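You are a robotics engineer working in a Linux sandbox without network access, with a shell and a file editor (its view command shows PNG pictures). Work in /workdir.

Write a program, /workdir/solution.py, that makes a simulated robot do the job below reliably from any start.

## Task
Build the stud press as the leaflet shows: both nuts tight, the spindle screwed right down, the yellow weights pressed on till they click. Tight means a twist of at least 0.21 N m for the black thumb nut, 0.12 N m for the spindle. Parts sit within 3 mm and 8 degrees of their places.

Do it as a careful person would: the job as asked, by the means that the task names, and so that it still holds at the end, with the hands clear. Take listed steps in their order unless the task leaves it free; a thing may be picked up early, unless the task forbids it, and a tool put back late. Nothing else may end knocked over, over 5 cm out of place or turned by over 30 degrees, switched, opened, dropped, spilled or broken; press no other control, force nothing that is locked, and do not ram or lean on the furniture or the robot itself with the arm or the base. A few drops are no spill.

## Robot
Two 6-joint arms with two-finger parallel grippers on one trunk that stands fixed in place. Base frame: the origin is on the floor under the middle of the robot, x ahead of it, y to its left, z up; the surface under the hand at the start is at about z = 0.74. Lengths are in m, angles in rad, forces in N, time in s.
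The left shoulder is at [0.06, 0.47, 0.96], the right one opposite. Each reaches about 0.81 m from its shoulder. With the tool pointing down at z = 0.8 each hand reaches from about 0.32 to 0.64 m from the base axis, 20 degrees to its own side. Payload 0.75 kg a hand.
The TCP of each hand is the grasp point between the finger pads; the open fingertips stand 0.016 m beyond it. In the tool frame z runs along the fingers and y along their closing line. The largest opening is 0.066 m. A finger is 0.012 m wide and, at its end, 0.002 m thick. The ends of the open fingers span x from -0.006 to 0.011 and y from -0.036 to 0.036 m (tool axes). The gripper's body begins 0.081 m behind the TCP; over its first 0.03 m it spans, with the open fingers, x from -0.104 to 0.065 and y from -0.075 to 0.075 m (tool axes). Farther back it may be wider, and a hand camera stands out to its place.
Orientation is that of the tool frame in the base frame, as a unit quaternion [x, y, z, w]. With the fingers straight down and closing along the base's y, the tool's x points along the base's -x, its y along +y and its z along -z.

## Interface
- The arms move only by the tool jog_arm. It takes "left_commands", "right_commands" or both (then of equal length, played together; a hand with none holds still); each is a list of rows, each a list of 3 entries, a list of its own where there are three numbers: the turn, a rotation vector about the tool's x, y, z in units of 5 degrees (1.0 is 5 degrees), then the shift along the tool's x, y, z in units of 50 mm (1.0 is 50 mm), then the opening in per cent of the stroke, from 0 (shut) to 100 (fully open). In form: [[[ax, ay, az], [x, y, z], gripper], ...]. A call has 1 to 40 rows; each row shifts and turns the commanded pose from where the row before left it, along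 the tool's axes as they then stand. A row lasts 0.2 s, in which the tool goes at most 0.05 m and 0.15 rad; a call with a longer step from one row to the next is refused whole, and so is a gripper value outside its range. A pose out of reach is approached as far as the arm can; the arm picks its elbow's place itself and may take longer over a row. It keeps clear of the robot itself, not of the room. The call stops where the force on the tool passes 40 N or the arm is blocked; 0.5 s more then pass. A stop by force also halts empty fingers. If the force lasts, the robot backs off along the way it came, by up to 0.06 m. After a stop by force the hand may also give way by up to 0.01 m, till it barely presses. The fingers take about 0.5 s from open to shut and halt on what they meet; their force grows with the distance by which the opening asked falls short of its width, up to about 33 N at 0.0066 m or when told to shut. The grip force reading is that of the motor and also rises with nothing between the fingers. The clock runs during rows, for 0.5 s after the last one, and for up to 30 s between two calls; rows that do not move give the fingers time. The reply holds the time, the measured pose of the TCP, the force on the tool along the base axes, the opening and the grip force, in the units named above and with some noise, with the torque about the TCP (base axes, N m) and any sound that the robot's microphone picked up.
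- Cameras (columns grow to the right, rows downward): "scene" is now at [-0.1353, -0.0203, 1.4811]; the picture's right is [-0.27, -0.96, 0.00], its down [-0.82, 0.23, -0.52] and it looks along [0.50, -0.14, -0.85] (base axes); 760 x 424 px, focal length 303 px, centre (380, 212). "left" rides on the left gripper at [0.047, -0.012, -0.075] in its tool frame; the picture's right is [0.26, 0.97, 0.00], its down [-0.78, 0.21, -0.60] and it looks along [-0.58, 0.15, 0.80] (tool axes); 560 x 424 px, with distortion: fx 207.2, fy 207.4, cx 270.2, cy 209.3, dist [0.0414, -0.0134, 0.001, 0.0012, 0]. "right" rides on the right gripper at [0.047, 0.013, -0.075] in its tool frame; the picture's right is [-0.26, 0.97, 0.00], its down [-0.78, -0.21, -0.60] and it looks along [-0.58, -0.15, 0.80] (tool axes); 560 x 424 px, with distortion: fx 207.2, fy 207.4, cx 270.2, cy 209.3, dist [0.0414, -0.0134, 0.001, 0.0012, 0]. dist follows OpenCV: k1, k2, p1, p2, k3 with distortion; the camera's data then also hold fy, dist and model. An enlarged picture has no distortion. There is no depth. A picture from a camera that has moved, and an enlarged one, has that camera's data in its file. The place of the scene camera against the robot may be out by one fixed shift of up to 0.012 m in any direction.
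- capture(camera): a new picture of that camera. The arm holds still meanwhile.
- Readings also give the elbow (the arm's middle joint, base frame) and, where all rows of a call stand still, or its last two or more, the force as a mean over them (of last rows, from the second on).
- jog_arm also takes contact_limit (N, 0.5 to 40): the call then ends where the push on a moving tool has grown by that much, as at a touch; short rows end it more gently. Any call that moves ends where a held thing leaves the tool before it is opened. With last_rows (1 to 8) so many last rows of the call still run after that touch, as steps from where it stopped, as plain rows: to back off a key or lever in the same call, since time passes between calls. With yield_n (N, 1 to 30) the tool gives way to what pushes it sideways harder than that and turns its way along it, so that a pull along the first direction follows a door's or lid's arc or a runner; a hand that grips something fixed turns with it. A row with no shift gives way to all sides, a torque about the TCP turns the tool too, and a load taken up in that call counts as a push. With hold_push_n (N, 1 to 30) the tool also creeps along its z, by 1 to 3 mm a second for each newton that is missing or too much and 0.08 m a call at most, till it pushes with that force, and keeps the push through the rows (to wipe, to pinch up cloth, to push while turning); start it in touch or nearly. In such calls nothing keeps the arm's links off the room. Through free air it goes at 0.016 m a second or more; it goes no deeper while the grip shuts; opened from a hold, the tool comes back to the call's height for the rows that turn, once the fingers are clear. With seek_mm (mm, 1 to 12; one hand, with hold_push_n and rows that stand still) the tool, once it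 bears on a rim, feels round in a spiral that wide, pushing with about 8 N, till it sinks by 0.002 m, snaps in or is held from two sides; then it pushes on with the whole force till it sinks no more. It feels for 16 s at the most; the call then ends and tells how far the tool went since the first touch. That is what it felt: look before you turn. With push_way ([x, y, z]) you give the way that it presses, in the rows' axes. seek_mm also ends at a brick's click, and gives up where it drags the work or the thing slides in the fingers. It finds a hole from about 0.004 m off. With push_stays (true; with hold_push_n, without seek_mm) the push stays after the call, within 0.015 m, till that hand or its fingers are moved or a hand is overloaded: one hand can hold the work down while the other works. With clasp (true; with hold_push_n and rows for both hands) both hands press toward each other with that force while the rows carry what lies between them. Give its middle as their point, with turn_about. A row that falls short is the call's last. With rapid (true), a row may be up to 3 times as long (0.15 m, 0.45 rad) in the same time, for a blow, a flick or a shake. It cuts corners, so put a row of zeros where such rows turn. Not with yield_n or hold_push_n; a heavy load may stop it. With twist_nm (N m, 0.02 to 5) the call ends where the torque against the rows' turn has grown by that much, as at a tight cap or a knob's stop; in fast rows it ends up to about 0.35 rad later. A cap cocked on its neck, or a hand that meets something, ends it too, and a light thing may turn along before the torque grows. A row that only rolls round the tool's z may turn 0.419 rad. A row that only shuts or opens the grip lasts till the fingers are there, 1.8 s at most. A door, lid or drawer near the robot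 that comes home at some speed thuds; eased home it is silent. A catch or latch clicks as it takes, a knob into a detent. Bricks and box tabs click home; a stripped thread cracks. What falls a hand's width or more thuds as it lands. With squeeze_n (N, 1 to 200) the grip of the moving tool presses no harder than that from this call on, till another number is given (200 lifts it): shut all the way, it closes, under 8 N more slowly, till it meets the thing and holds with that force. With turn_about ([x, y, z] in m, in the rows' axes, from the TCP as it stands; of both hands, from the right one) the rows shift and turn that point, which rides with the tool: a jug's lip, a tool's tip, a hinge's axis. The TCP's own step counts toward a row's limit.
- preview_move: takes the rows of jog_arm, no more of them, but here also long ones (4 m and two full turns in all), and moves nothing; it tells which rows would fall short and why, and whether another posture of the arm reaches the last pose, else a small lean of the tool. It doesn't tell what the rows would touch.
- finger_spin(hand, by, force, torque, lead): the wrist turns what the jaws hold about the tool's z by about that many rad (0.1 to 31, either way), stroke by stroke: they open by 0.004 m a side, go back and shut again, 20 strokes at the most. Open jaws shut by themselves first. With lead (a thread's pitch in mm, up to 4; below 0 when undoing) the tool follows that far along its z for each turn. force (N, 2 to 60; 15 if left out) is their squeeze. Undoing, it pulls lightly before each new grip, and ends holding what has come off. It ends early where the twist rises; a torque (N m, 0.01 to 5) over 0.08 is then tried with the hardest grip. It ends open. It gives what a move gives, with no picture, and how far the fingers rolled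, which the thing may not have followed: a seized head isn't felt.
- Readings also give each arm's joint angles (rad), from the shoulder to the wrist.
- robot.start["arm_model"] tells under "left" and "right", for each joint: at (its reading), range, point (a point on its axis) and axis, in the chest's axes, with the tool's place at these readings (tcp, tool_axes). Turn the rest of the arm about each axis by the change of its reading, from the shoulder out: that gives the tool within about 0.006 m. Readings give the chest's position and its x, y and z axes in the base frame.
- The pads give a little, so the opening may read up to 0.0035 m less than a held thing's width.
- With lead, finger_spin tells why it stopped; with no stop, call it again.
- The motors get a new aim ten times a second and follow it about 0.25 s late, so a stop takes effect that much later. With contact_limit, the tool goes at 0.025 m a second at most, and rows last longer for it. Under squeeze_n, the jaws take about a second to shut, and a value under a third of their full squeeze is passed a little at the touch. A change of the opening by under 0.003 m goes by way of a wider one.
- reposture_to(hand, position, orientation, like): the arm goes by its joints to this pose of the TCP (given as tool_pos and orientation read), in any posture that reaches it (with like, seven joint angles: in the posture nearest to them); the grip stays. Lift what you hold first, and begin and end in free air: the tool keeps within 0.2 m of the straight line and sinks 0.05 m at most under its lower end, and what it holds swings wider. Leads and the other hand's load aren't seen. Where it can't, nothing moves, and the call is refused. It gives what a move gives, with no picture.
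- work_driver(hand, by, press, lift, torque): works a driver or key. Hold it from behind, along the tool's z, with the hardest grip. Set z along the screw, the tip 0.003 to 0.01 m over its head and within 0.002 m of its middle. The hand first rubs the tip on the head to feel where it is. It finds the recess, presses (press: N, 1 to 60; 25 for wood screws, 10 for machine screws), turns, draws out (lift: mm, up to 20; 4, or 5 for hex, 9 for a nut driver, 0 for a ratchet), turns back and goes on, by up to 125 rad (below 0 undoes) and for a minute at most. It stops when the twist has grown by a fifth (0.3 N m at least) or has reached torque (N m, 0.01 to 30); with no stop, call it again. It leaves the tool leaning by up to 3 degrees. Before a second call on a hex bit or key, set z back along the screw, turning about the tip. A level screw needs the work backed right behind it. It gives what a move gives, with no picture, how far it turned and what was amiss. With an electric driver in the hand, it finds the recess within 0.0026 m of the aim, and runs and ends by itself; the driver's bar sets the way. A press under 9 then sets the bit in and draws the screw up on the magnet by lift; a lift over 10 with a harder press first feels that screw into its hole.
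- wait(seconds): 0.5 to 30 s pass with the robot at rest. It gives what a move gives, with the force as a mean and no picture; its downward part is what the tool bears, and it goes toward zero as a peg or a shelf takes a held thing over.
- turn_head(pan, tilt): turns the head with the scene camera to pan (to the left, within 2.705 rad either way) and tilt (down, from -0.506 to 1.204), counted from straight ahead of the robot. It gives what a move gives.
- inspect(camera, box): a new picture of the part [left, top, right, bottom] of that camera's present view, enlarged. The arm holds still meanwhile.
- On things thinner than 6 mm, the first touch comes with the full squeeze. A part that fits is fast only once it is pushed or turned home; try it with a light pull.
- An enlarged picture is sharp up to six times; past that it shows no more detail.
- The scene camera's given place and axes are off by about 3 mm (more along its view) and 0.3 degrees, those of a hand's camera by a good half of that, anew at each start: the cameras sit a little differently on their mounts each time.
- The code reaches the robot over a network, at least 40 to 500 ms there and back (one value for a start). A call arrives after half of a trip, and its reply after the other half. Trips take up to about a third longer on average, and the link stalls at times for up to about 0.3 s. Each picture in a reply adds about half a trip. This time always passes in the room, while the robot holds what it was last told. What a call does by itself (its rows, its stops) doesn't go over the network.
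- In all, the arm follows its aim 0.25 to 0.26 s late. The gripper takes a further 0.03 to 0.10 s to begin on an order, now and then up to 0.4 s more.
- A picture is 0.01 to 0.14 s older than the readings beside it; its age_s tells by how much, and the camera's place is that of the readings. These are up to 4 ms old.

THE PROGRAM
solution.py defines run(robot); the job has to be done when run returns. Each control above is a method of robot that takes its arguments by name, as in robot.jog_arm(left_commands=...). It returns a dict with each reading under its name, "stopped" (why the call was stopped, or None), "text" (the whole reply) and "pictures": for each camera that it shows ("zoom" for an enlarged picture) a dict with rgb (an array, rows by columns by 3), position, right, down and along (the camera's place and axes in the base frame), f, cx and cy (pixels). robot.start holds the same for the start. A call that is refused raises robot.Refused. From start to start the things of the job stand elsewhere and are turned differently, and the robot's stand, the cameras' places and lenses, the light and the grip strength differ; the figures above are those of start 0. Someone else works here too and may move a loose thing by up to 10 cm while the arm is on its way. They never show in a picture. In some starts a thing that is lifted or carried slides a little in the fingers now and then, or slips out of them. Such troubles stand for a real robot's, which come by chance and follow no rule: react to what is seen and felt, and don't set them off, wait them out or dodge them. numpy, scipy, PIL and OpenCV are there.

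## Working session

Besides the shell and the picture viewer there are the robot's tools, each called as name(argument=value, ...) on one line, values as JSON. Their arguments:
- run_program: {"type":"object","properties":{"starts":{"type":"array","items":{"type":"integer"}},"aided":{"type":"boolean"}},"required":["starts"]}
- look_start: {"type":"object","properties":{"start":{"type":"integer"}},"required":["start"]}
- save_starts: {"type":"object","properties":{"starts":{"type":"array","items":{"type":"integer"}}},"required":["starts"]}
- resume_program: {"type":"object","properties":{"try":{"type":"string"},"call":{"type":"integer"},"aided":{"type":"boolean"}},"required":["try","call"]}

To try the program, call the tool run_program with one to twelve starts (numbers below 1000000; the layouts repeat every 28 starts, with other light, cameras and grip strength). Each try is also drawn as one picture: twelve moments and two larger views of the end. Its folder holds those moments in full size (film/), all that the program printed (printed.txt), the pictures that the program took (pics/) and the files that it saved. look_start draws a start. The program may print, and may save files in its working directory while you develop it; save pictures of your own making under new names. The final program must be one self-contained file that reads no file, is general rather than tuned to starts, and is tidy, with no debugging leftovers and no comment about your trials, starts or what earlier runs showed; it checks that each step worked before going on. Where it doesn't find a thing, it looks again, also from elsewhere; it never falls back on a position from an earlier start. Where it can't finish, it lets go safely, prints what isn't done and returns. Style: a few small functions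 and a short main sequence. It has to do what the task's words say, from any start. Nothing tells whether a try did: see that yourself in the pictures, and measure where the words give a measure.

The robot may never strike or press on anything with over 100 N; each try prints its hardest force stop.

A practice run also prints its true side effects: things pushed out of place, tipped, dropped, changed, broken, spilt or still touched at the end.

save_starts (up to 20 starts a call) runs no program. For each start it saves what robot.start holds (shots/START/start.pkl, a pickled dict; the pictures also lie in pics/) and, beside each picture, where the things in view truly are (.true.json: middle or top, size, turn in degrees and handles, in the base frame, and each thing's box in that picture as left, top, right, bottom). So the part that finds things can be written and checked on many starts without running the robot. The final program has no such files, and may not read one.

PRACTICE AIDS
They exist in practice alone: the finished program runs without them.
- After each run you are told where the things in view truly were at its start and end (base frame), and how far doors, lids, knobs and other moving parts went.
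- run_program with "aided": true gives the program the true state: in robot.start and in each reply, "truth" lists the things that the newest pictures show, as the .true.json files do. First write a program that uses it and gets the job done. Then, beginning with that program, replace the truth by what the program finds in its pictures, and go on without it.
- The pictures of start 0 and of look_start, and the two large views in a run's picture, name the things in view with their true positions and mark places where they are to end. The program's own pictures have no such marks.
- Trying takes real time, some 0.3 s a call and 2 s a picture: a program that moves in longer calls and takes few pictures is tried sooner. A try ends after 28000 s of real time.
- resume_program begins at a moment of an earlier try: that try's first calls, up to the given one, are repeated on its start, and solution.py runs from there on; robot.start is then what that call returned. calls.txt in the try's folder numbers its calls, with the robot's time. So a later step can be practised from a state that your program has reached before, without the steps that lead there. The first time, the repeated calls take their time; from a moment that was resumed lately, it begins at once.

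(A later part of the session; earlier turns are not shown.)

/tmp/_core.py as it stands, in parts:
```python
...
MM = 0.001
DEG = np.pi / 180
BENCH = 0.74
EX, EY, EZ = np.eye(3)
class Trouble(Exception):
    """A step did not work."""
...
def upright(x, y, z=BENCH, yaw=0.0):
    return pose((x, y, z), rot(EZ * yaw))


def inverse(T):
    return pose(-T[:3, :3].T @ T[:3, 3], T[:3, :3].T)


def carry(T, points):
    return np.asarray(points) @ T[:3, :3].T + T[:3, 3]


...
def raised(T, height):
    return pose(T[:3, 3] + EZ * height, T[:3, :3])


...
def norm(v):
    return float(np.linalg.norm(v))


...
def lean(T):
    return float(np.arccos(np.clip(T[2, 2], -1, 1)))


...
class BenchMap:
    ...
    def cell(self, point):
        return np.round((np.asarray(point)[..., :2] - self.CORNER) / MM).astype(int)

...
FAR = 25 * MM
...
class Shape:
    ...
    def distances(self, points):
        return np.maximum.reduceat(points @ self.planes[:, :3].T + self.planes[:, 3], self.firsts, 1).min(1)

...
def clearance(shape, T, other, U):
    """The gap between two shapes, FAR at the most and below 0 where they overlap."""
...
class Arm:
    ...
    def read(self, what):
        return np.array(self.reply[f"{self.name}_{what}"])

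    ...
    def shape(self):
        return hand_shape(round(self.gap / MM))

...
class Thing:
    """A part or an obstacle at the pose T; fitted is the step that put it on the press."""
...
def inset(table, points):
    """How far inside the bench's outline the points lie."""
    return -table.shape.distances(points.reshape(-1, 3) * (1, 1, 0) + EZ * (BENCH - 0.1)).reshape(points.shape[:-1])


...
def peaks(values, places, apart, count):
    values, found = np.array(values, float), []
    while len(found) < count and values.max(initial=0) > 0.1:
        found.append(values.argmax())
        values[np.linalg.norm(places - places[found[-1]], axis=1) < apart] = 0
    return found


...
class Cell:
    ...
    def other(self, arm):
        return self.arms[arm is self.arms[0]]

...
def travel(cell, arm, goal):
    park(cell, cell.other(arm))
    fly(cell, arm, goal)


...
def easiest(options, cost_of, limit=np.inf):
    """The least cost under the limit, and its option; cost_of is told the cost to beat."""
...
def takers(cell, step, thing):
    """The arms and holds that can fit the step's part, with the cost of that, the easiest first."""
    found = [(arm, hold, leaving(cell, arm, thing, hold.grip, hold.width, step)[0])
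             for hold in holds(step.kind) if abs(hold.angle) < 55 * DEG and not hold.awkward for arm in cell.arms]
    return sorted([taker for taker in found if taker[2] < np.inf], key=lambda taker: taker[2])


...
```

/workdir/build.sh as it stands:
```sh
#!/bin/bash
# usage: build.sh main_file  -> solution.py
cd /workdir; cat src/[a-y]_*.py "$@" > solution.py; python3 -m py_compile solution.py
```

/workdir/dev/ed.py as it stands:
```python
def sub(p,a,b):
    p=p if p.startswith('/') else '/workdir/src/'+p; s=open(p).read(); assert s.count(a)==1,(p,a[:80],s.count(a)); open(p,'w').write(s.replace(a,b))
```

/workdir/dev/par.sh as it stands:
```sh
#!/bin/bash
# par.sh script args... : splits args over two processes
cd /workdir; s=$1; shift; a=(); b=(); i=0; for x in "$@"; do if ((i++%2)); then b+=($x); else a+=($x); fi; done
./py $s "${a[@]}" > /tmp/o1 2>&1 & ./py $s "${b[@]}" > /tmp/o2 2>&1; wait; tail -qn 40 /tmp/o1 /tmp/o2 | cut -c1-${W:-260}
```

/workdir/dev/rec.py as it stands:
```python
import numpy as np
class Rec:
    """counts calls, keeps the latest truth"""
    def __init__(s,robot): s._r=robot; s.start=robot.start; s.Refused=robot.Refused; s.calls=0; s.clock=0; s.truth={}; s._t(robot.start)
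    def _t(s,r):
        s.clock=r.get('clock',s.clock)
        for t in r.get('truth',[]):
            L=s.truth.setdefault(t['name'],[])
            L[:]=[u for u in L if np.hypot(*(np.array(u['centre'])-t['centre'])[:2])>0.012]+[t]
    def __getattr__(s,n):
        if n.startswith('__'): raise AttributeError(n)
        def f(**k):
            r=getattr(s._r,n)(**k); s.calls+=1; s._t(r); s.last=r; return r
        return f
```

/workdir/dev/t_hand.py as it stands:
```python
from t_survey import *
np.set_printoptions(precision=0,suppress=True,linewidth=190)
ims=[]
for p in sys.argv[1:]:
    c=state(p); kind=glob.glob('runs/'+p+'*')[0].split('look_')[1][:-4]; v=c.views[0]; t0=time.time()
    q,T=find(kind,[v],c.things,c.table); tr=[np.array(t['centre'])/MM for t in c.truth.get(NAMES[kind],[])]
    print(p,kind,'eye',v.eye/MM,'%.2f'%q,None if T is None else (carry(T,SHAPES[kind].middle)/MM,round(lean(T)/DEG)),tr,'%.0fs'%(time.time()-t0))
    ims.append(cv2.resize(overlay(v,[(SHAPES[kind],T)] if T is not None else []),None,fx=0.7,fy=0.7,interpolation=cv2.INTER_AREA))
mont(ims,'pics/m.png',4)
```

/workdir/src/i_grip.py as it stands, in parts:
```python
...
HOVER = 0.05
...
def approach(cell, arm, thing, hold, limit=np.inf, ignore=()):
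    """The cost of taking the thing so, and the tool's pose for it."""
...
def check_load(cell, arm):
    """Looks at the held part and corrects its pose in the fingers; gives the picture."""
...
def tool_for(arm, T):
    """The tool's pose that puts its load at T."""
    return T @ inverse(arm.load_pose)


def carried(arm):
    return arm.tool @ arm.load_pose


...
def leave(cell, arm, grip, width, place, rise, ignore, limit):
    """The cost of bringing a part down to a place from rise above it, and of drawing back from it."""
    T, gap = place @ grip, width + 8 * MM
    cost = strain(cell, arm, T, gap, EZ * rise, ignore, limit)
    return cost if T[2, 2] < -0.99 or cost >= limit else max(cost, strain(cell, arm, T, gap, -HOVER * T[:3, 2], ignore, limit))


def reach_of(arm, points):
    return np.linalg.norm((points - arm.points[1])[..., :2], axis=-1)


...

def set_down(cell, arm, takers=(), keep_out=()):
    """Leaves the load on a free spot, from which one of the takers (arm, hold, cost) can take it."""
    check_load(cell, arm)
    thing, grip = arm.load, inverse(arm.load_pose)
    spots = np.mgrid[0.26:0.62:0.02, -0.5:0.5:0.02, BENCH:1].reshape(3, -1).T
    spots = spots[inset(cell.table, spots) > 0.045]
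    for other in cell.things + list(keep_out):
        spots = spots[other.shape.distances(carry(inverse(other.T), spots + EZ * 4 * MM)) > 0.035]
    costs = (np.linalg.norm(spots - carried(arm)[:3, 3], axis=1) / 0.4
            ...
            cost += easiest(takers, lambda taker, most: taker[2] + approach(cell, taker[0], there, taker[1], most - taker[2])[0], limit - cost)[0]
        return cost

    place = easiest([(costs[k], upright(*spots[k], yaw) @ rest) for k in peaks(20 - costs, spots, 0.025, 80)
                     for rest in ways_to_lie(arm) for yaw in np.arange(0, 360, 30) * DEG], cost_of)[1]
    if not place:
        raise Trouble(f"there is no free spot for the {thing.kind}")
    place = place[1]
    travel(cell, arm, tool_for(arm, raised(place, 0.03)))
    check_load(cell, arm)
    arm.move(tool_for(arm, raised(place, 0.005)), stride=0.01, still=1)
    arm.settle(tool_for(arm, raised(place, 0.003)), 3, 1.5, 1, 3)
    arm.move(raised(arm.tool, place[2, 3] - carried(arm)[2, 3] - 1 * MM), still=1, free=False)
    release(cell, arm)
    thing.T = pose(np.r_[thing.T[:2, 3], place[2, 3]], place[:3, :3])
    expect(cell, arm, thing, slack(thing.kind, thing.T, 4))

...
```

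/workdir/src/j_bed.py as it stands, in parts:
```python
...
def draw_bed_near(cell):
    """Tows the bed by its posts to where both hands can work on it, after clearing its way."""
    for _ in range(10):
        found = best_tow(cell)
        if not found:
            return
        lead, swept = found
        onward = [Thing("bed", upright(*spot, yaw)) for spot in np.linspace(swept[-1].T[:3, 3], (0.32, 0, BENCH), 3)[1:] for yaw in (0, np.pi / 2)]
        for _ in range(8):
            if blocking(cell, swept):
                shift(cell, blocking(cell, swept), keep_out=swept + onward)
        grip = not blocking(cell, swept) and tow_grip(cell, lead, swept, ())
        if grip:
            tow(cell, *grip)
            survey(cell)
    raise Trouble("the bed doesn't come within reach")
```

```bash
cd /workdir; cat > /tmp/e.py <<'E'
from ed import sub
p='/workdir/src/i_grip.py'; s=open(p).read(); a=s.index('def set_down('); b=s.index('    travel(cell, arm, tool_for(arm, raised(place, 0.03)))')
s=s[:a]+'''def free_spot(cell, arm, takers, keep_out):
    """Where to leave the load: clear of the things keep_out if it may be, and so that one of the takers (arm, hold, cost) can take it."""
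    thing, grip = arm.load, inverse(arm.load_pose)
    spots = np.mgrid[0.24:0.62:0.02, -0.54:0.55:0.02, BENCH:1].reshape(3, -1).T

    def near(other, margin):
        return other.shape.distances(carry(inverse(other.T), spots + EZ * 4 * MM)) < margin

    spots = spots[(inset(cell.table, spots) > 0.04) & ~np.any([near(other, 0.03) for other in cell.things], 0)]
    costs = (np.linalg.norm(spots - carried(arm)[:3, 3], axis=1) / 0.4 + sum(near(other, 0.03) for other in keep_out)
             + sum(((reach_of(user, spots) - 0.4) / 0.15) ** 2 for user in {arm, *[taker[0] for taker in takers[:1]]}))

    def cost_of(option, limit):
        cost, place = option
        cost += 3 * (lean(place) > 1) + (np.arccos(np.clip(-(place @ grip)[2, 2], -1, 1)) / (35 * DEG)) ** 2
        if cost >= limit or inset(cell.table, carry(place, thing.shape.corners)).min() < 0.012:
            return np.inf
        room = min(clearance(thing.shape, place, other.shape, other.T) for other in cell.things)
        if room < 0.01:
            return np.inf
        cost += (FAR - room) / 0.005 + 8 * sum(clearance(thing.shape, place, other.shape, other.T) < 0.02 for other in keep_out)
        cost += leave(cell, arm, grip, arm.hold.width, place, HOVER, (), limit - cost)
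        if takers and cost < limit:
            there = Thing(thing.kind, place)
            cost += easiest(takers, lambda taker, most: taker[2] + approach(cell, taker[0], there, taker[1], most - taker[2])[0], limit - cost)[0]
        return cost

    found = easiest([(costs[k], upright(*spots[k], yaw) @ rest) for k in peaks(100 - costs, spots, 0.025, 100)
                     for rest in ways_to_lie(arm) for yaw in np.arange(0, 360, 30) * DEG], cost_of)[1]
    if not found:
        raise Trouble(f"there is no free spot for the {thing.kind}")
    return found[1]


def set_down(cell, arm, takers=(), keep_out=()):
    """Leaves the load on a free spot of the bench."""
    check_load(cell, arm)
    thing, place = arm.load, free_spot(cell, arm, takers, keep_out)
'''+s[b:]
open(p,'w').write(s)
sub('j_bed.py','keep_out=swept + onward','keep_out=2 * swept + onward')
E
./py /tmp/e.py; W=420 dev/par.sh dev/virt.py 0 1 2 3 4 5 6 7 8 9 10 11 12 13
```

```text
Still running in the background as job /tmp/bash_jobs.1000/5be96f7aee0e (pid 2190).
```

```bash
cat /tmp/bash_jobs.1000/5be96f7aee0e/stdout | sed -E 's/^(start [0-9]+).*(anv[LR])/\1 \2/' | cut -c1-330; cat /tmp/o1 /tmp/o2 | grep -o -E '(!!.*)?\| sim.*' | cut -c1-200
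```

```text
start 0 anvL22 fenR-38>(34,-16) fenR0 sprR-30 sprR-30 busR0 busR-15 ramL0 punL52 croL0 wasR0 wasR-15 nutR0 nutR-15 spiL0~3>(44,40,lying) spiL-52 weiR0 weiR-30 | sim 1188s cpu 142s ['anvil 24s']
    close: anvil/put/hand/bed 1.7
start 2 anvL22 fenR0 sprR-30 sprR-30 busR-7 busR-15 ramL0 punL-7 croL0 wasR7 wasR7 nutR-7 nutR7 spiL-90>(36,32,lying) spiL-52 weiR0 weiR-15 | sim 1188s cpu 135s ['anvil 21s', 'spring 21s']
    close: bush/pick/hand/spring -2.3, anvil/put/hand/bed 1.7
start 4 anvL0 fenL7 sprR-30 sprR-38 busR-15 busL-38 ramL7 punL45 croL0 wasR-15 wasR0 nutL0 nutR0 spiL-90>(31,21,lying) spiL-52 weiR-7 weiR-15 | sim 1286s cpu 165s ['anvil 33s']
start 6 anvL0 fenR-45~7>(26,-6) fenR7 sprR-30 sprL-30 busR-15 busR-30 ramL0 punL0 spiL-52>(26,18,lying) croL0 wasR-15 wasR0 nutR-15 nutR0 spiL-52 weiR0 weiR-15 | sim 1216s cpu 148s ['anvil 22s']
start 8 anvL22 fenR7 sprR-30 sprR-30 busR-7 busR-22 ramL0 punL0 croL0 wasR-7 wasR0 nutR-7 nutR0 spiL-82>(40,32,lying) spiL-52 weiR0 weiR-15 | sim 1037s cpu 120s []
    close: anvil/put/hand/bed 1.7
start 10 anvL22 fenR7 sprR-30 sprR-38 busR-15 busR0 ramL0 punL0 croL0 wasR-15 wasR0 nutR-15 nutR0 spiL52 weiR0 weiR-22 | sim 1090s cpu 92s []
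    close: anvil/put/hand/bed 1.7
start 12 anvL0 fenR0 sprR-30 sprR-30 busR0 busR7 ramL7 punL0 croL0 wasR0 wasR7 nutR0 nutR22 spiL52 weiR-7 weiR0 | sim 1058s cpu 127s []
start 1 anvL0 fenR0 sprR-30 sprR-30 busL0 busL-30 ramL7 punL0 croL0 wasR-15 wasR0 nutL0 nutR0 spiL0~3>(36,52,lying) spiL-52 weiR0 weiR-7 | sim 1195s cpu 150s ['anvil 20s', 'spindle 20s']
    close: spindle/pick/hand/obstacle -4.9
start 3 anvL22 fenL0 sprR-30 sprR-30 busR-7 busR0 ramL0 punL0 croL0 wasR7 wasR7 nutR-7 nutR7 spiL52 weiR0 weiR-15 | sim 1155s cpu 112s ['anvil 23s']
    close: anvil/put/hand/bed 1.7
start 5 anvL22 fenR0 sprR-30 sprR-30 busR-7 busR7 ramL7 punL-105>(27,13,lying) punL52 croR0 wasR7 wasR7 nutR7 nutR7 spiL-7 weiR0 weiR15 | sim 1135s cpu 174s ['spring 21s', 'punch 39s']
    close: anvil/put/hand/bed 1.7
start 7 anvL22 fenL0 sprR-30 sprR-30 busR-7 busR0 ramL0 punL0 croL0 wasR0 wasR7 nutR0 nutR0 spiL-90>(36,32,lying) spiL-52 weiR-15 weiR0 | sim 1052s cpu 152s ['spring 22s']
    close: anvil/put/hand/bed 1.7
start 9 anvL0 fenR0 sprL-30 sprR-30 busR0 busR-15 ramL7 punL0 croL0 wasR0 wasR-15 nutR0 nutR-15 spiL82>(31,13,lying) spiL-52 weiR0 weiR-30 | sim 1268s cpu 132s ['anvil 31s']
start 11 anvL22 fenL0 sprR-30 sprR-30 busR0 busR-15 ramL0 punL0 croL0 wasR0 wasR-7 nutR0 nutR-15 spiL-90>(40,36,lying) spiL-52 weiR-15 weiR0 | sim 1217s cpu 126s ['anvil 23s']
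    close: anvil/put/hand/bed 1.7
start 13 anvL22 fenL-22>(36,16) fenL0 sprR-30 sprR-30 busR0 busR-15 ramL0 punL52 croL0 wasR0 wasR7 nutR0 nutR-15 spiL-7 weiR0 weiR-15 | sim 1088s cpu 123s []
    close: anvil/put/hand/bed 1.7
| sim 1188s cpu 142s ['anvil 24s']
| sim 1188s cpu 135s ['anvil 21s', 'spring 21s']
| sim 1286s cpu 165s ['anvil 33s']
| sim 1216s cpu 148s ['anvil 22s']
| sim 1037s cpu 120s []
| sim 1090s cpu 92s []
| sim 1058s cpu 127s []
| sim 1195s cpu 150s ['anvil 20s', 'spindle 20s']
| sim 1155s cpu 112s ['anvil 23s']
| sim 1135s cpu 174s ['spring 21s', 'punch 39s']
| sim 1052s cpu 152s ['spring 22s']
| sim 1268s cpu 132s ['anvil 31s']
| sim 1217s cpu 126s ['anvil 23s']
| sim 1088s cpu 123s []
```

```bash
cd /workdir; ./build.sh dev/harness.py && cp -r src old/src_030
rm -rf runs/029_start*/v*.pkl.bak; df -h /workdir | tail -1
```

```text
/dev/vda        252G  2.6G   79G   4% /
```

run_program(starts=[0,1,4,6,8,9,11,13], aided=true)

```text
start 0: the program ran to its end; ended at 556 s after 410 calls; force stops 0; side effects: press anvil is still touched; picture: runs/030_start0/film.png
truly, at the start (base frame, m): press bed middle [0.5, -0.135, 0.817], turned -175.0 degrees; black anvil die middle [0.564, 0.163, 0.783], turned -85.0 degrees; white fence bar middle [0.684, -0.202, 0.748], turned -10.0 degrees; ram plate middle [0.334, 0.203, 0.746], turned 82.0 degrees; steel punch die middle [0.499, 0.249, 0.751], turned -85.0 degrees; blue cross bar middle [0.414, 0.139, 0.748], turned 95.0 degrees; red rubber spring middle [0.584, -0.332, 0.762], turned -172.0 degrees; brass guide bush middle [0.32, -0.074, 0.748], turned -71.0 degrees; thick washer middle [0.358, -0.263, 0.755], turned -99.0 degrees; red rubber spring middle [0.432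, -0.424, 0.762], turned 6.0 degrees; brass guide bush middle [0.626, -0.268, 0.748], turned 83.0 degrees; thick washer middle [0.413, -0.271, 0.755], turned -99.0 degrees; black thumb nut middle [0.302, -0.147, 0.747], turned 155.0 degrees; black thumb nut middle [0.48, -0.29, 0.747], turned 124.0 degrees; spindle middle [0.505, 0.35, 0.751], turned -57.0 degrees; yellow fly weight middle [0.509, -0.379, 0.753], turned -164.0 degrees
truly, at the end (base frame, m): press bed middle [0.327, 0.0, 0.817], turned 111.0 degrees; black anvil die middle [0.332, 0.002, 0.764], turned -146.0 degrees; white fence bar middle [0.684, -0.202, 0.748], turned -10.0 degrees; ram plate middle [0.334, 0.203, 0.746], turned 82.0 degrees; steel punch die middle [0.499, 0.249, 0.751], turned -85.0 degrees; blue cross bar middle [0.414, 0.139, 0.748], turned 95.0 degrees; red rubber spring middle [0.584, -0.332, 0.762], turned -172.0 degrees; brass guide bush middle [0.425, -0.339, 0.748], turned -72.0 degrees; thick washer middle [0.358, -0.263, 0.755], turned -99.0 degrees; red rubber spring middle [0.432, -0.424, 0.762], turned 6.0 degrees; brass guide bush middle [0.626, -0.268, 0.748], turned 83.0 degrees; thick washer middle [0.413, -0.271, 0.755], turned -99.0 degrees; black thumb nut middle [0.506, -0.44, 0.747], turned 155.0 degrees; black thumb nut middle [0.48, -0.29, 0.747], turned 124.0 degrees; spindle middle [0.505, 0.35, 0.751], turned -57.0 degrees; yellow fly weight middle [0.509, -0.379, 0.753], turned -164.0 degrees
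That didn't work: the anvil doesn't sit right
That didn't work: the anvil doesn't go home
That didn't work: the anvil doesn't sit right
That didn't work: the anvil doesn't go home
That didn't work: the anvil doesn't go home
That didn't work: the anvil doesn't go home
dev cap reached

start 1: the program ran to its end; ended at 916 s after 569 calls; force stops 0; side effects: press anvil is still touched; picture: runs/030_start1/film.png
truly, at the start (base frame, m): press bed middle [0.468, 0.15, 0.817], turned -88.0 degrees; black anvil die middle [0.463, 0.297, 0.783], turned -101.0 degrees; white fence bar middle [0.314, -0.114, 0.748], turned 131.0 degrees; ram plate middle [0.297, 0.325, 0.746], turned -108.0 degrees; steel punch die middle [0.332, 0.162, 0.765], turned 101.0 degrees; blue cross bar middle [0.381, 0.352, 0.748], turned -90.0 degrees; red rubber spring middle [0.461, -0.055, 0.762], turned -107.0 degrees; brass guide bush middle [0.56, 0.006, 0.748], turned 32.0 degrees; thick washer middle [0.256, -0.196, 0.755], turned -109.0 degrees; red rubber spring middle [0.507, 0.01, 0.762], turned -41.0 degrees; brass guide bush middle [0.363, 0.072, 0.748], turned -84.0 degrees; thick washer middle [0.309, -0.215, 0.755], turned -109.0 degrees; black thumb nut middle [0.338, -0.005, 0.747], turned 139.0 degrees; black thumb nut middle [0.394, -0.133, 0.747], turned 116.0 degrees; spindle middle [0.526, 0.487, 0.751], turned -94.0 degrees; yellow fly weight middle [0.422, -0.241, 0.753], turned -159.0 degrees
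truly, at the end (base frame, m): press bed middle [0.271, 0.002, 0.817], turned -84.0 degrees; black anvil die middle [0.265, 0.001, 0.764], turned -71.0 degrees; white fence bar middle [0.377, -0.221, 0.748], turned -119.0 degrees; ram plate middle [0.297, 0.325, 0.746], turned -108.0 degrees; steel punch die middle [0.276, 0.2, 0.765], turned 101.0 degrees; blue cross bar middle [0.381, 0.352, 0.748], turned -90.0 degrees; red rubber spring middle [0.461, -0.055, 0.762], turned -107.0 degrees; brass guide bush middle [0.56, 0.006, 0.748], turned 32.0 degrees; thick washer middle [0.256, -0.196, 0.755], turned -109.0 degrees; red rubber spring middle [0.507, 0.01, 0.762], turned -41.0 degrees; brass guide bush middle [0.337, 0.219, 0.748], turned -40.0 degrees; thick washer middle [0.309, -0.215, 0.755], turned -109.0 degrees; black thumb nut middle [0.437, 0.2, 0.747], turned 139.0 degrees; black thumb nut middle [0.394, -0.133, 0.747], turned 116.0 degrees; yellow fly weight middle [0.422, -0.241, 0.753], turned -159.0 degrees; yellow fly weight middle [0.449, -0.144, 0.753], turned -146.0 degrees
That didn't work: the anvil doesn't go home
That didn't work: the anvil doesn't go home
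That didn't work: the anvil doesn't go home
That didn't work: the anvil doesn't go home
That didn't work: the anvil doesn't go home
That didn't work: the anvil doesn't go home
dev cap reached

start 4: the program ran to its end; ended at 1166 s after 729 calls; force stops 0; side effects: press punch is still touched; picture: runs/030_start4/film.png
truly, at the start (base frame, m): press bed middle [0.522, 0.143, 0.817], turned -82.0 degrees; black anvil die middle [0.533, 0.295, 0.783], turned -83.0 degrees; white fence bar middle [0.42, 0.088, 0.748], turned 105.0 degrees; ram plate middle [0.369, 0.278, 0.746], turned 104.0 degrees; steel punch die middle [0.626, 0.028, 0.765], turned 142.0 degrees; blue cross bar middle [0.44, 0.352, 0.748], turned -88.0 degrees; red rubber spring middle [0.371, -0.06, 0.762], turned -176.0 degrees; brass guide bush middle [0.573, 0.004, 0.748], turned 15.0 degrees; thick washer middle [0.423, -0.214, 0.755], turned -84.0 degrees; red rubber spring middle [0.638, -0.105, 0.762], turned 28.0 degrees; brass guide bush middle [0.456, -0.046, 0.748], turned -78.0 degrees; thick washer middle [0.479, -0.209, 0.755], turned -84.0 degrees; black thumb nut middle [0.306, -0.025, 0.747], turned 15.0 degrees; black thumb nut middle [0.319, -0.096, 0.747], turned -166.0 degrees; spindle middle [0.557, 0.54, 0.751], turned -41.0 degrees; yellow fly weight middle [0.579, -0.223, 0.753], turned 133.0 degrees
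truly, at the end (base frame, m): press bed middle [0.324, 0.008, 0.817], turned -94.0 degrees; black anvil die middle [0.318, 0.008, 0.763], turned -15.0 degrees; white fence bar middle [0.361, 0.006, 0.77], turned 87.0 degrees; ram plate middle [0.317, 0.008, 0.818], turned 87.0 degrees; steel punch die middle [0.316, 0.008, 0.819], turned 165.0 degrees; blue cross bar middle [0.412, 0.005, 0.748], turned -99.0 degrees; red rubber spring middle [0.321, 0.066, 0.784], turned -150.0 degrees; brass guide bush middle [0.314, -0.05, 0.815], turned 41.0 degrees; thick washer middle [0.423, -0.214, 0.755], turned -84.0 degrees; red rubber spring middle [0.314, -0.049, 0.784], turned 10.0 degrees; brass guide bush middle [0.321, 0.066, 0.815], turned -36.0 degrees; black thumb nut middle [0.442, 0.236, 0.747], turned 14.0 degrees; black thumb nut middle [0.3, -0.124, 0.747], turned -166.0 degrees; yellow fly weight middle [0.579, -0.223, 0.753], turned 133.0 degrees; washer rest middle [0.451, -0.212, 0.748], turned -84.0 degrees; hip section middle [0.36, -0.51, 0.758], turned -90.0 degrees
That didn't work: the left arm was stopped in row 32 (left hand): the held thing left the tool; the commanded pose is now the measured one
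That didn't work: the cross bar doesn't sit right
That didn't work: the fingers missed the cross bar
That didn't work: the fingers missed the cross bar
That didn't work: the fingers missed the cross bar
That didn't work: the fingers missed the cross bar
dev cap reached

start 6: the program ran to its end; ended at 1701 s after 1304 calls; force stops 0; side effects: press spindle is still touched; picture: runs/030_start6/film.png
truly, at the start (base frame, m): press bed middle [0.462, 0.045, 0.817], turned -81.0 degrees; black anvil die middle [0.517, 0.207, 0.783], turned -87.0 degrees; white fence bar middle [0.654, -0.087, 0.748], turned 96.0 degrees; ram plate middle [0.348, 0.061, 0.746], turned -90.0 degrees; steel punch die middle [0.325, 0.26, 0.765], turned -10.0 degrees; blue cross bar middle [0.401, 0.266, 0.748], turned -94.0 degrees; red rubber spring middle [0.283, -0.024, 0.762], turned 74.0 degrees; brass guide bush middle [0.369, -0.099, 0.748], turned 8.0 degrees; thick washer middle [0.385, -0.274, 0.755], turned -91.0 degrees; red rubber spring middle [0.327, -0.314, 0.762], turned 164.0 degrees; brass guide bush middle [0.588, -0.05, 0.748], turned 98.0 degrees; thick washer middle [0.441, -0.275, 0.755], turned -91.0 degrees; black thumb nut middle [0.412, -0.152, 0.747], turned 39.0 degrees; black thumb nut middle [0.328, -0.25, 0.747], turned -11.0 degrees; spindle middle [0.444, 0.24, 0.761], turned -51.0 degrees; yellow fly weight middle [0.4, -0.342, 0.753], turned -26.0 degrees
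truly, at the end (base frame, m): press bed middle [0.345, 0.007, 0.817], turned -71.0 degrees; black anvil die middle [0.34, 0.004, 0.763], turned -116.0 degrees; white fence bar middle [0.382, 0.018, 0.77], turned 109.0 degrees; ram plate middle [0.34, 0.004, 0.818], turned -72.0 degrees; steel punch die middle [0.34, 0.003, 0.819], turned -52.0 degrees; blue cross bar middle [0.339, 0.004, 0.87], turned -71.0 degrees; brass guide bush middle [0.321, 0.059, 0.815], turned 56.0 degrees; thick washer middle [0.358, -0.05, 0.878], turned -102.0 degrees; red rubber spring middle [0.357, -0.05, 0.784], turned -162.0 degrees; brass guide bush middle [0.358, -0.051, 0.815], turned 97.0 degrees; thick washer middle [0.32, 0.059, 0.878], turned -26.0 degrees; black thumb nut middle [0.321, 0.06, 0.887], turned 39.0 degrees; black thumb nut middle [0.358, -0.05, 0.887], turned -80.0 degrees; spindle middle [0.334, -0.002, 0.928], turned -74.0 degrees; yellow fly weight middle [0.4, -0.342, 0.753], turned -26.0 degrees; yellow fly weight middle [0.473, -0.362, 0.753], turned 80.0 degrees
That didn't work: the right hand can't reach there
That didn't work: the right hand can't reach there
That didn't work: the fingers missed the bush
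That didn't work: the punch doesn't sit right
That didn't work: the bed isn't where it was
That didn't work: the left hand can't reach there
dev cap reached

start 8: the program ran to its end; ended at 1421 s after 1085 calls; force stops 0; side effects: none; picture: runs/030_start8/film.png
truly, at the start (base frame, m): press bed middle [0.422, -0.034, 0.817], turned -71.0 degrees; black anvil die middle [0.578, 0.053, 0.783], turned -89.0 degrees; white fence bar middle [0.501, -0.28, 0.748], turned 108.0 degrees; ram plate middle [0.341, 0.204, 0.746], turned -94.0 degrees; steel punch die middle [0.445, 0.314, 0.765], turned 166.0 degrees; blue cross bar middle [0.443, 0.156, 0.748], turned 113.0 degrees; red rubber spring middle [0.56, -0.256, 0.762], turned -37.0 degrees; brass guide bush middle [0.655, -0.247, 0.748], turned -36.0 degrees; thick washer middle [0.332, -0.34, 0.755], turned -90.0 degrees; red rubber spring middle [0.544, -0.092, 0.762], turned -180.0 degrees; brass guide bush middle [0.398, -0.411, 0.748], turned -97.0 degrees; thick washer middle [0.388, -0.34, 0.755], turned -90.0 degrees; black thumb nut middle [0.405, -0.219, 0.747], turned -125.0 degrees; black thumb nut middle [0.461, -0.203, 0.747], turned 78.0 degrees; spindle middle [0.57, 0.291, 0.751], turned -68.0 degrees; yellow fly weight middle [0.45, -0.412, 0.753], turned 41.0 degrees
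truly, at the end (base frame, m): press bed middle [0.331, 0.0, 0.817], turned -68.0 degrees; black anvil die middle [0.325, -0.002, 0.763], turned -22.0 degrees; white fence bar middle [0.365, 0.014, 0.77], turned 113.0 degrees; ram plate middle [0.325, -0.002, 0.818], turned -67.0 degrees; steel punch die middle [0.325, -0.002, 0.819], turned 128.0 degrees; blue cross bar middle [0.325, -0.002, 0.87], turned 112.0 degrees; red rubber spring middle [0.346, -0.055, 0.784], turned 0.0 degrees; brass guide bush middle [0.347, -0.056, 0.815], turned -45.0 degrees; red rubber spring middle [0.302, 0.052, 0.784], turned -173.0 degrees; black thumb nut middle [0.347, -0.056, 0.887], turned -152.0 degrees; black thumb nut middle [0.303, 0.052, 0.887], turned 76.0 degrees; spindle middle [0.339, 0.216, 0.751], turned -119.0 degrees; yellow fly weight middle [0.484, -0.452, 0.753], turned 28.0 degrees; yellow fly weight middle [0.565, -0.365, 0.753], turned 58.0 degrees; die block middle [0.576, 0.133, 0.761], turned -89.0 degrees; stud press leaflet middle [0.724, 0.18, 0.873], turned -90.0 degrees
That didn't work: the spindle isn't where it was
That didn't work: the spindle doesn't go on
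The left hand is in trouble: the left arm finds no way there
That didn't work: the left arm finds no way there
The left hand is in trouble: the left hand can't reach there
The left hand is in trouble: the left arm finds no way there
That didn't work: the left arm finds no way there
The left hand is in trouble: the left hand can't reach there
The left hand is in trouble: the left arm finds no way there
That didn't work: the left arm finds no way there
The left hand is in trouble: the left hand can't reach there
The left hand is in trouble: the left arm finds no way there
That didn't work: the left arm finds no way there
dev cap reached

start 9: the program ran to its end; ended at 1880 s after 1171 calls; force stops 0; side effects: none; picture: runs/030_start9/film.png
truly, at the start (base frame, m): press bed middle [0.5, 0.026, 0.817], turned 85.0 degrees; black anvil die middle [0.543, 0.206, 0.783], turned -91.0 degrees; white fence bar middle [0.33, -0.056, 0.748], turned -118.0 degrees; ram plate middle [0.339, 0.377, 0.746], turned -37.0 degrees; steel punch die middle [0.457, 0.271, 0.765], turned 107.0 degrees; blue cross bar middle [0.351, 0.092, 0.748], turned -35.0 degrees; red rubber spring middle [0.471, 0.189, 0.762], turned 98.0 degrees; brass guide bush middle [0.522, -0.39, 0.748], turned -104.0 degrees; thick washer middle [0.416, -0.314, 0.755], turned -78.0 degrees; red rubber spring middle [0.362, -0.177, 0.762], turned -131.0 degrees; brass guide bush middle [0.35, -0.393, 0.748], turned 127.0 degrees; thick washer middle [0.471, -0.302, 0.755], turned -78.0 degrees; black thumb nut middle [0.425, -0.13, 0.747], turned 19.0 degrees; black thumb nut middle [0.488, -0.146, 0.747], turned -118.0 degrees; spindle middle [0.466, 0.4, 0.751], turned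 -106.0 degrees; yellow fly weight middle [0.586, -0.252, 0.753], turned -83.0 degrees
truly, at the end (base frame, m): press bed middle [0.329, 0.002, 0.817], turned -110.0 degrees; black anvil die middle [0.324, 0.004, 0.763], turned -35.0 degrees; white fence bar middle [0.365, -0.01, 0.77], turned -110.0 degrees; ram plate middle [0.324, 0.003, 0.818], turned 70.0 degrees; steel punch die middle [0.325, 0.003, 0.819], turned 68.0 degrees; blue cross bar middle [0.324, 0.004, 0.87], turned -110.0 degrees; red rubber spring middle [0.344, 0.058, 0.784], turned 79.0 degrees; brass guide bush middle [0.344, 0.058, 0.815], turned -109.0 degrees; thick washer middle [0.303, -0.05, 0.878], turned -95.0 degrees; red rubber spring middle [0.304, -0.051, 0.784], turned -106.0 degrees; thick washer middle [0.343, 0.058, 0.878], turned 40.0 degrees; black thumb nut middle [0.343, 0.059, 0.887], turned 41.0 degrees; black thumb nut middle [0.303, -0.05, 0.887], turned -168.0 degrees; spindle middle [0.344, 0.209, 0.751], turned 61.0 degrees; yellow fly weight middle [0.586, -0.252, 0.753], turned -83.0 degrees; yellow fly weight middle [0.693, -0.268, 0.753], turned 92.0 degrees
That didn't work: the part slipped out of the fingers
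That didn't work: the spindle doesn't go on
That didn't work: the left hand can't reach there
The left hand is in trouble: the spindle isn't where it was
That didn't work: neither hand can bring the spindle to its place
That didn't work: neither hand can bring the spindle to its place
That didn't work: neither hand can bring the spindle to its place
dev cap reached

start 11: the program ran to its end; ended at 1820 s after 1246 calls; force stops 0; side effects: none; picture: runs/030_start11/film.png
truly, at the start (base frame, m): press bed middle [0.568, -0.11, 0.817], turned 174.0 degrees; black anvil die middle [0.535, 0.121, 0.783], turned -96.0 degrees; white fence bar middle [0.305, 0.159, 0.748], turned 78.0 degrees; ram plate middle [0.373, 0.112, 0.746], turned -102.0 degrees; steel punch die middle [0.319, 0.255, 0.765], turned 168.0 degrees; blue cross bar middle [0.444, 0.162, 0.748], turned 91.0 degrees; red rubber spring middle [0.619, -0.23, 0.762], turned -149.0 degrees; brass guide bush middle [0.371, -0.091, 0.748], turned 8.0 degrees; thick washer middle [0.329, -0.215, 0.755], turned -77.0 degrees; red rubber spring middle [0.53, -0.394, 0.762], turned -35.0 degrees; brass guide bush middle [0.552, -0.229, 0.748], turned 85.0 degrees; thick washer middle [0.383, -0.203, 0.755], turned -77.0 degrees; black thumb nut middle [0.373, -0.032, 0.747], turned -9.0 degrees; black thumb nut middle [0.429, -0.359, 0.747], turned -16.0 degrees; spindle middle [0.565, 0.344, 0.751], turned 91.0 degrees; yellow fly weight middle [0.494, -0.32, 0.753], turned -116.0 degrees
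truly, at the end (base frame, m): press bed middle [0.348, 0.003, 0.817], turned 126.0 degrees; black anvil die middle [0.353, 0.006, 0.763], turned -144.0 degrees; white fence bar middle [0.318, -0.019, 0.77], turned -54.0 degrees; ram plate middle [0.354, 0.007, 0.818], turned -54.0 degrees; blue cross bar middle [0.353, 0.006, 0.87], turned 126.0 degrees; red rubber spring middle [0.387, -0.041, 0.784], turned -114.0 degrees; red rubber spring middle [0.319, 0.053, 0.784], turned 16.0 degrees; brass guide bush middle [0.387, -0.041, 0.815], turned 75.0 degrees; black thumb nut middle [0.319, 0.054, 0.887], turned 35.0 degrees; black thumb nut middle [0.387, -0.041, 0.887], turned -43.0 degrees; spindle middle [0.353, 0.006, 0.886], turned -53.0 degrees; yellow fly weight middle [0.382, -0.032, 0.929], turned -168.0 degrees; yellow fly weight middle [0.324, 0.044, 0.929], turned -97.0 degrees; neck section middle [0.35, -0.54, 0.75], turned -60.0 degrees; hip section middle [0.36, -0.66, 0.758], turned -90.0 degrees; rib section middle [0.46, -0.53, 0.754], turned -110.0 degrees
The press is built.

start 13: the program ran to its end; ended at 1769 s after 1127 calls; force stops 0; side effects: press spindle is still touched; picture: runs/030_start13/film.png
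truly, at the start (base frame, m): press bed middle [0.397, 0.015, 0.817], turned 113.0 degrees; black anvil die middle [0.487, 0.193, 0.783], turned -90.0 degrees; white fence bar middle [0.273, 0.095, 0.748], turned 98.0 degrees; ram plate middle [0.312, 0.439, 0.746], turned -6.0 degrees; steel punch die middle [0.43, 0.234, 0.751], turned -88.0 degrees; blue cross bar middle [0.35, 0.286, 0.748], turned -89.0 degrees; red rubber spring middle [0.401, -0.257, 0.762], turned -158.0 degrees; brass guide bush middle [0.321, -0.296, 0.748], turned -115.0 degrees; thick washer middle [0.251, -0.238, 0.755], turned -77.0 degrees; red rubber spring middle [0.425, -0.197, 0.762], turned 113.0 degrees; brass guide bush middle [0.515, -0.233, 0.748], turned 81.0 degrees; thick washer middle [0.305, -0.225, 0.755], turned -77.0 degrees; black thumb nut middle [0.323, -0.12, 0.747], turned -137.0 degrees; black thumb nut middle [0.444, -0.13, 0.747], turned 48.0 degrees; spindle middle [0.487, 0.333, 0.787], turned 0.0 degrees; yellow fly weight middle [0.463, -0.319, 0.753], turned -62.0 degrees
truly, at the end (base frame, m): press bed middle [0.326, 0.004, 0.817], turned 99.0 degrees; black anvil die middle [0.332, 0.005, 0.763], turned -96.0 degrees; white fence bar middle [0.288, -0.002, 0.77], turned 99.0 degrees; ram plate middle [0.331, 0.005, 0.818], turned 99.0 degrees; steel punch die middle [0.33, 0.005, 0.819], turned -154.0 degrees; blue cross bar middle [0.332, 0.004, 0.87], turned -82.0 degrees; red rubber spring middle [0.322, 0.063, 0.784], turned -105.0 degrees; red rubber spring middle [0.34, -0.053, 0.784], turned 151.0 degrees; brass guide bush middle [0.34, -0.053, 0.815], turned 73.0 degrees; black thumb nut middle [0.323, 0.062, 0.887], turned -150.0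 degrees; black thumb nut middle [0.34, -0.052, 0.887], turned 6.0 degrees; spindle middle [0.332, 0.004, 0.91], turned 63.0 degrees; yellow fly weight middle [0.463, -0.319, 0.753], turned -62.0 degrees; yellow fly weight middle [0.549, -0.163, 0.753], turned 127.0 degrees; washer rest middle [0.278, -0.231, 0.748], turned -76.0 degrees; neck section middle [0.3, -0.44, 0.75], turned -60.0 degrees
That didn't work: the punch sits badly in the fingers
That didn't work: the punch sits badly in the fingers
That didn't work: the punch sits badly in the fingers
That didn't work: the punch sits badly in the fingers
That didn't work: the punch sits badly in the fingers
That didn't work: the spindle isn't where it was
dev cap reached
```

```bash
cd /workdir; ls; wc -l src/*
```

```text
__pycache__
build.sh
dev
old
ortho.py
pics
py
runs
sheet.py
shots
solution.py
src
start0
tr.py
  111 src/a_math.py
  197 src/b_view.py
  246 src/c_shape.py
   52 src/d_parts.py
  246 src/e_arm.py
   51 src/f_calib.py
  217 src/g_find.py
  252 src/h_cell.py
  246 src/i_grip.py
  173 src/j_bed.py
  185 src/k_fit.py
   88 src/l_screw.py
   61 src/m_main.py
 2125 total
```

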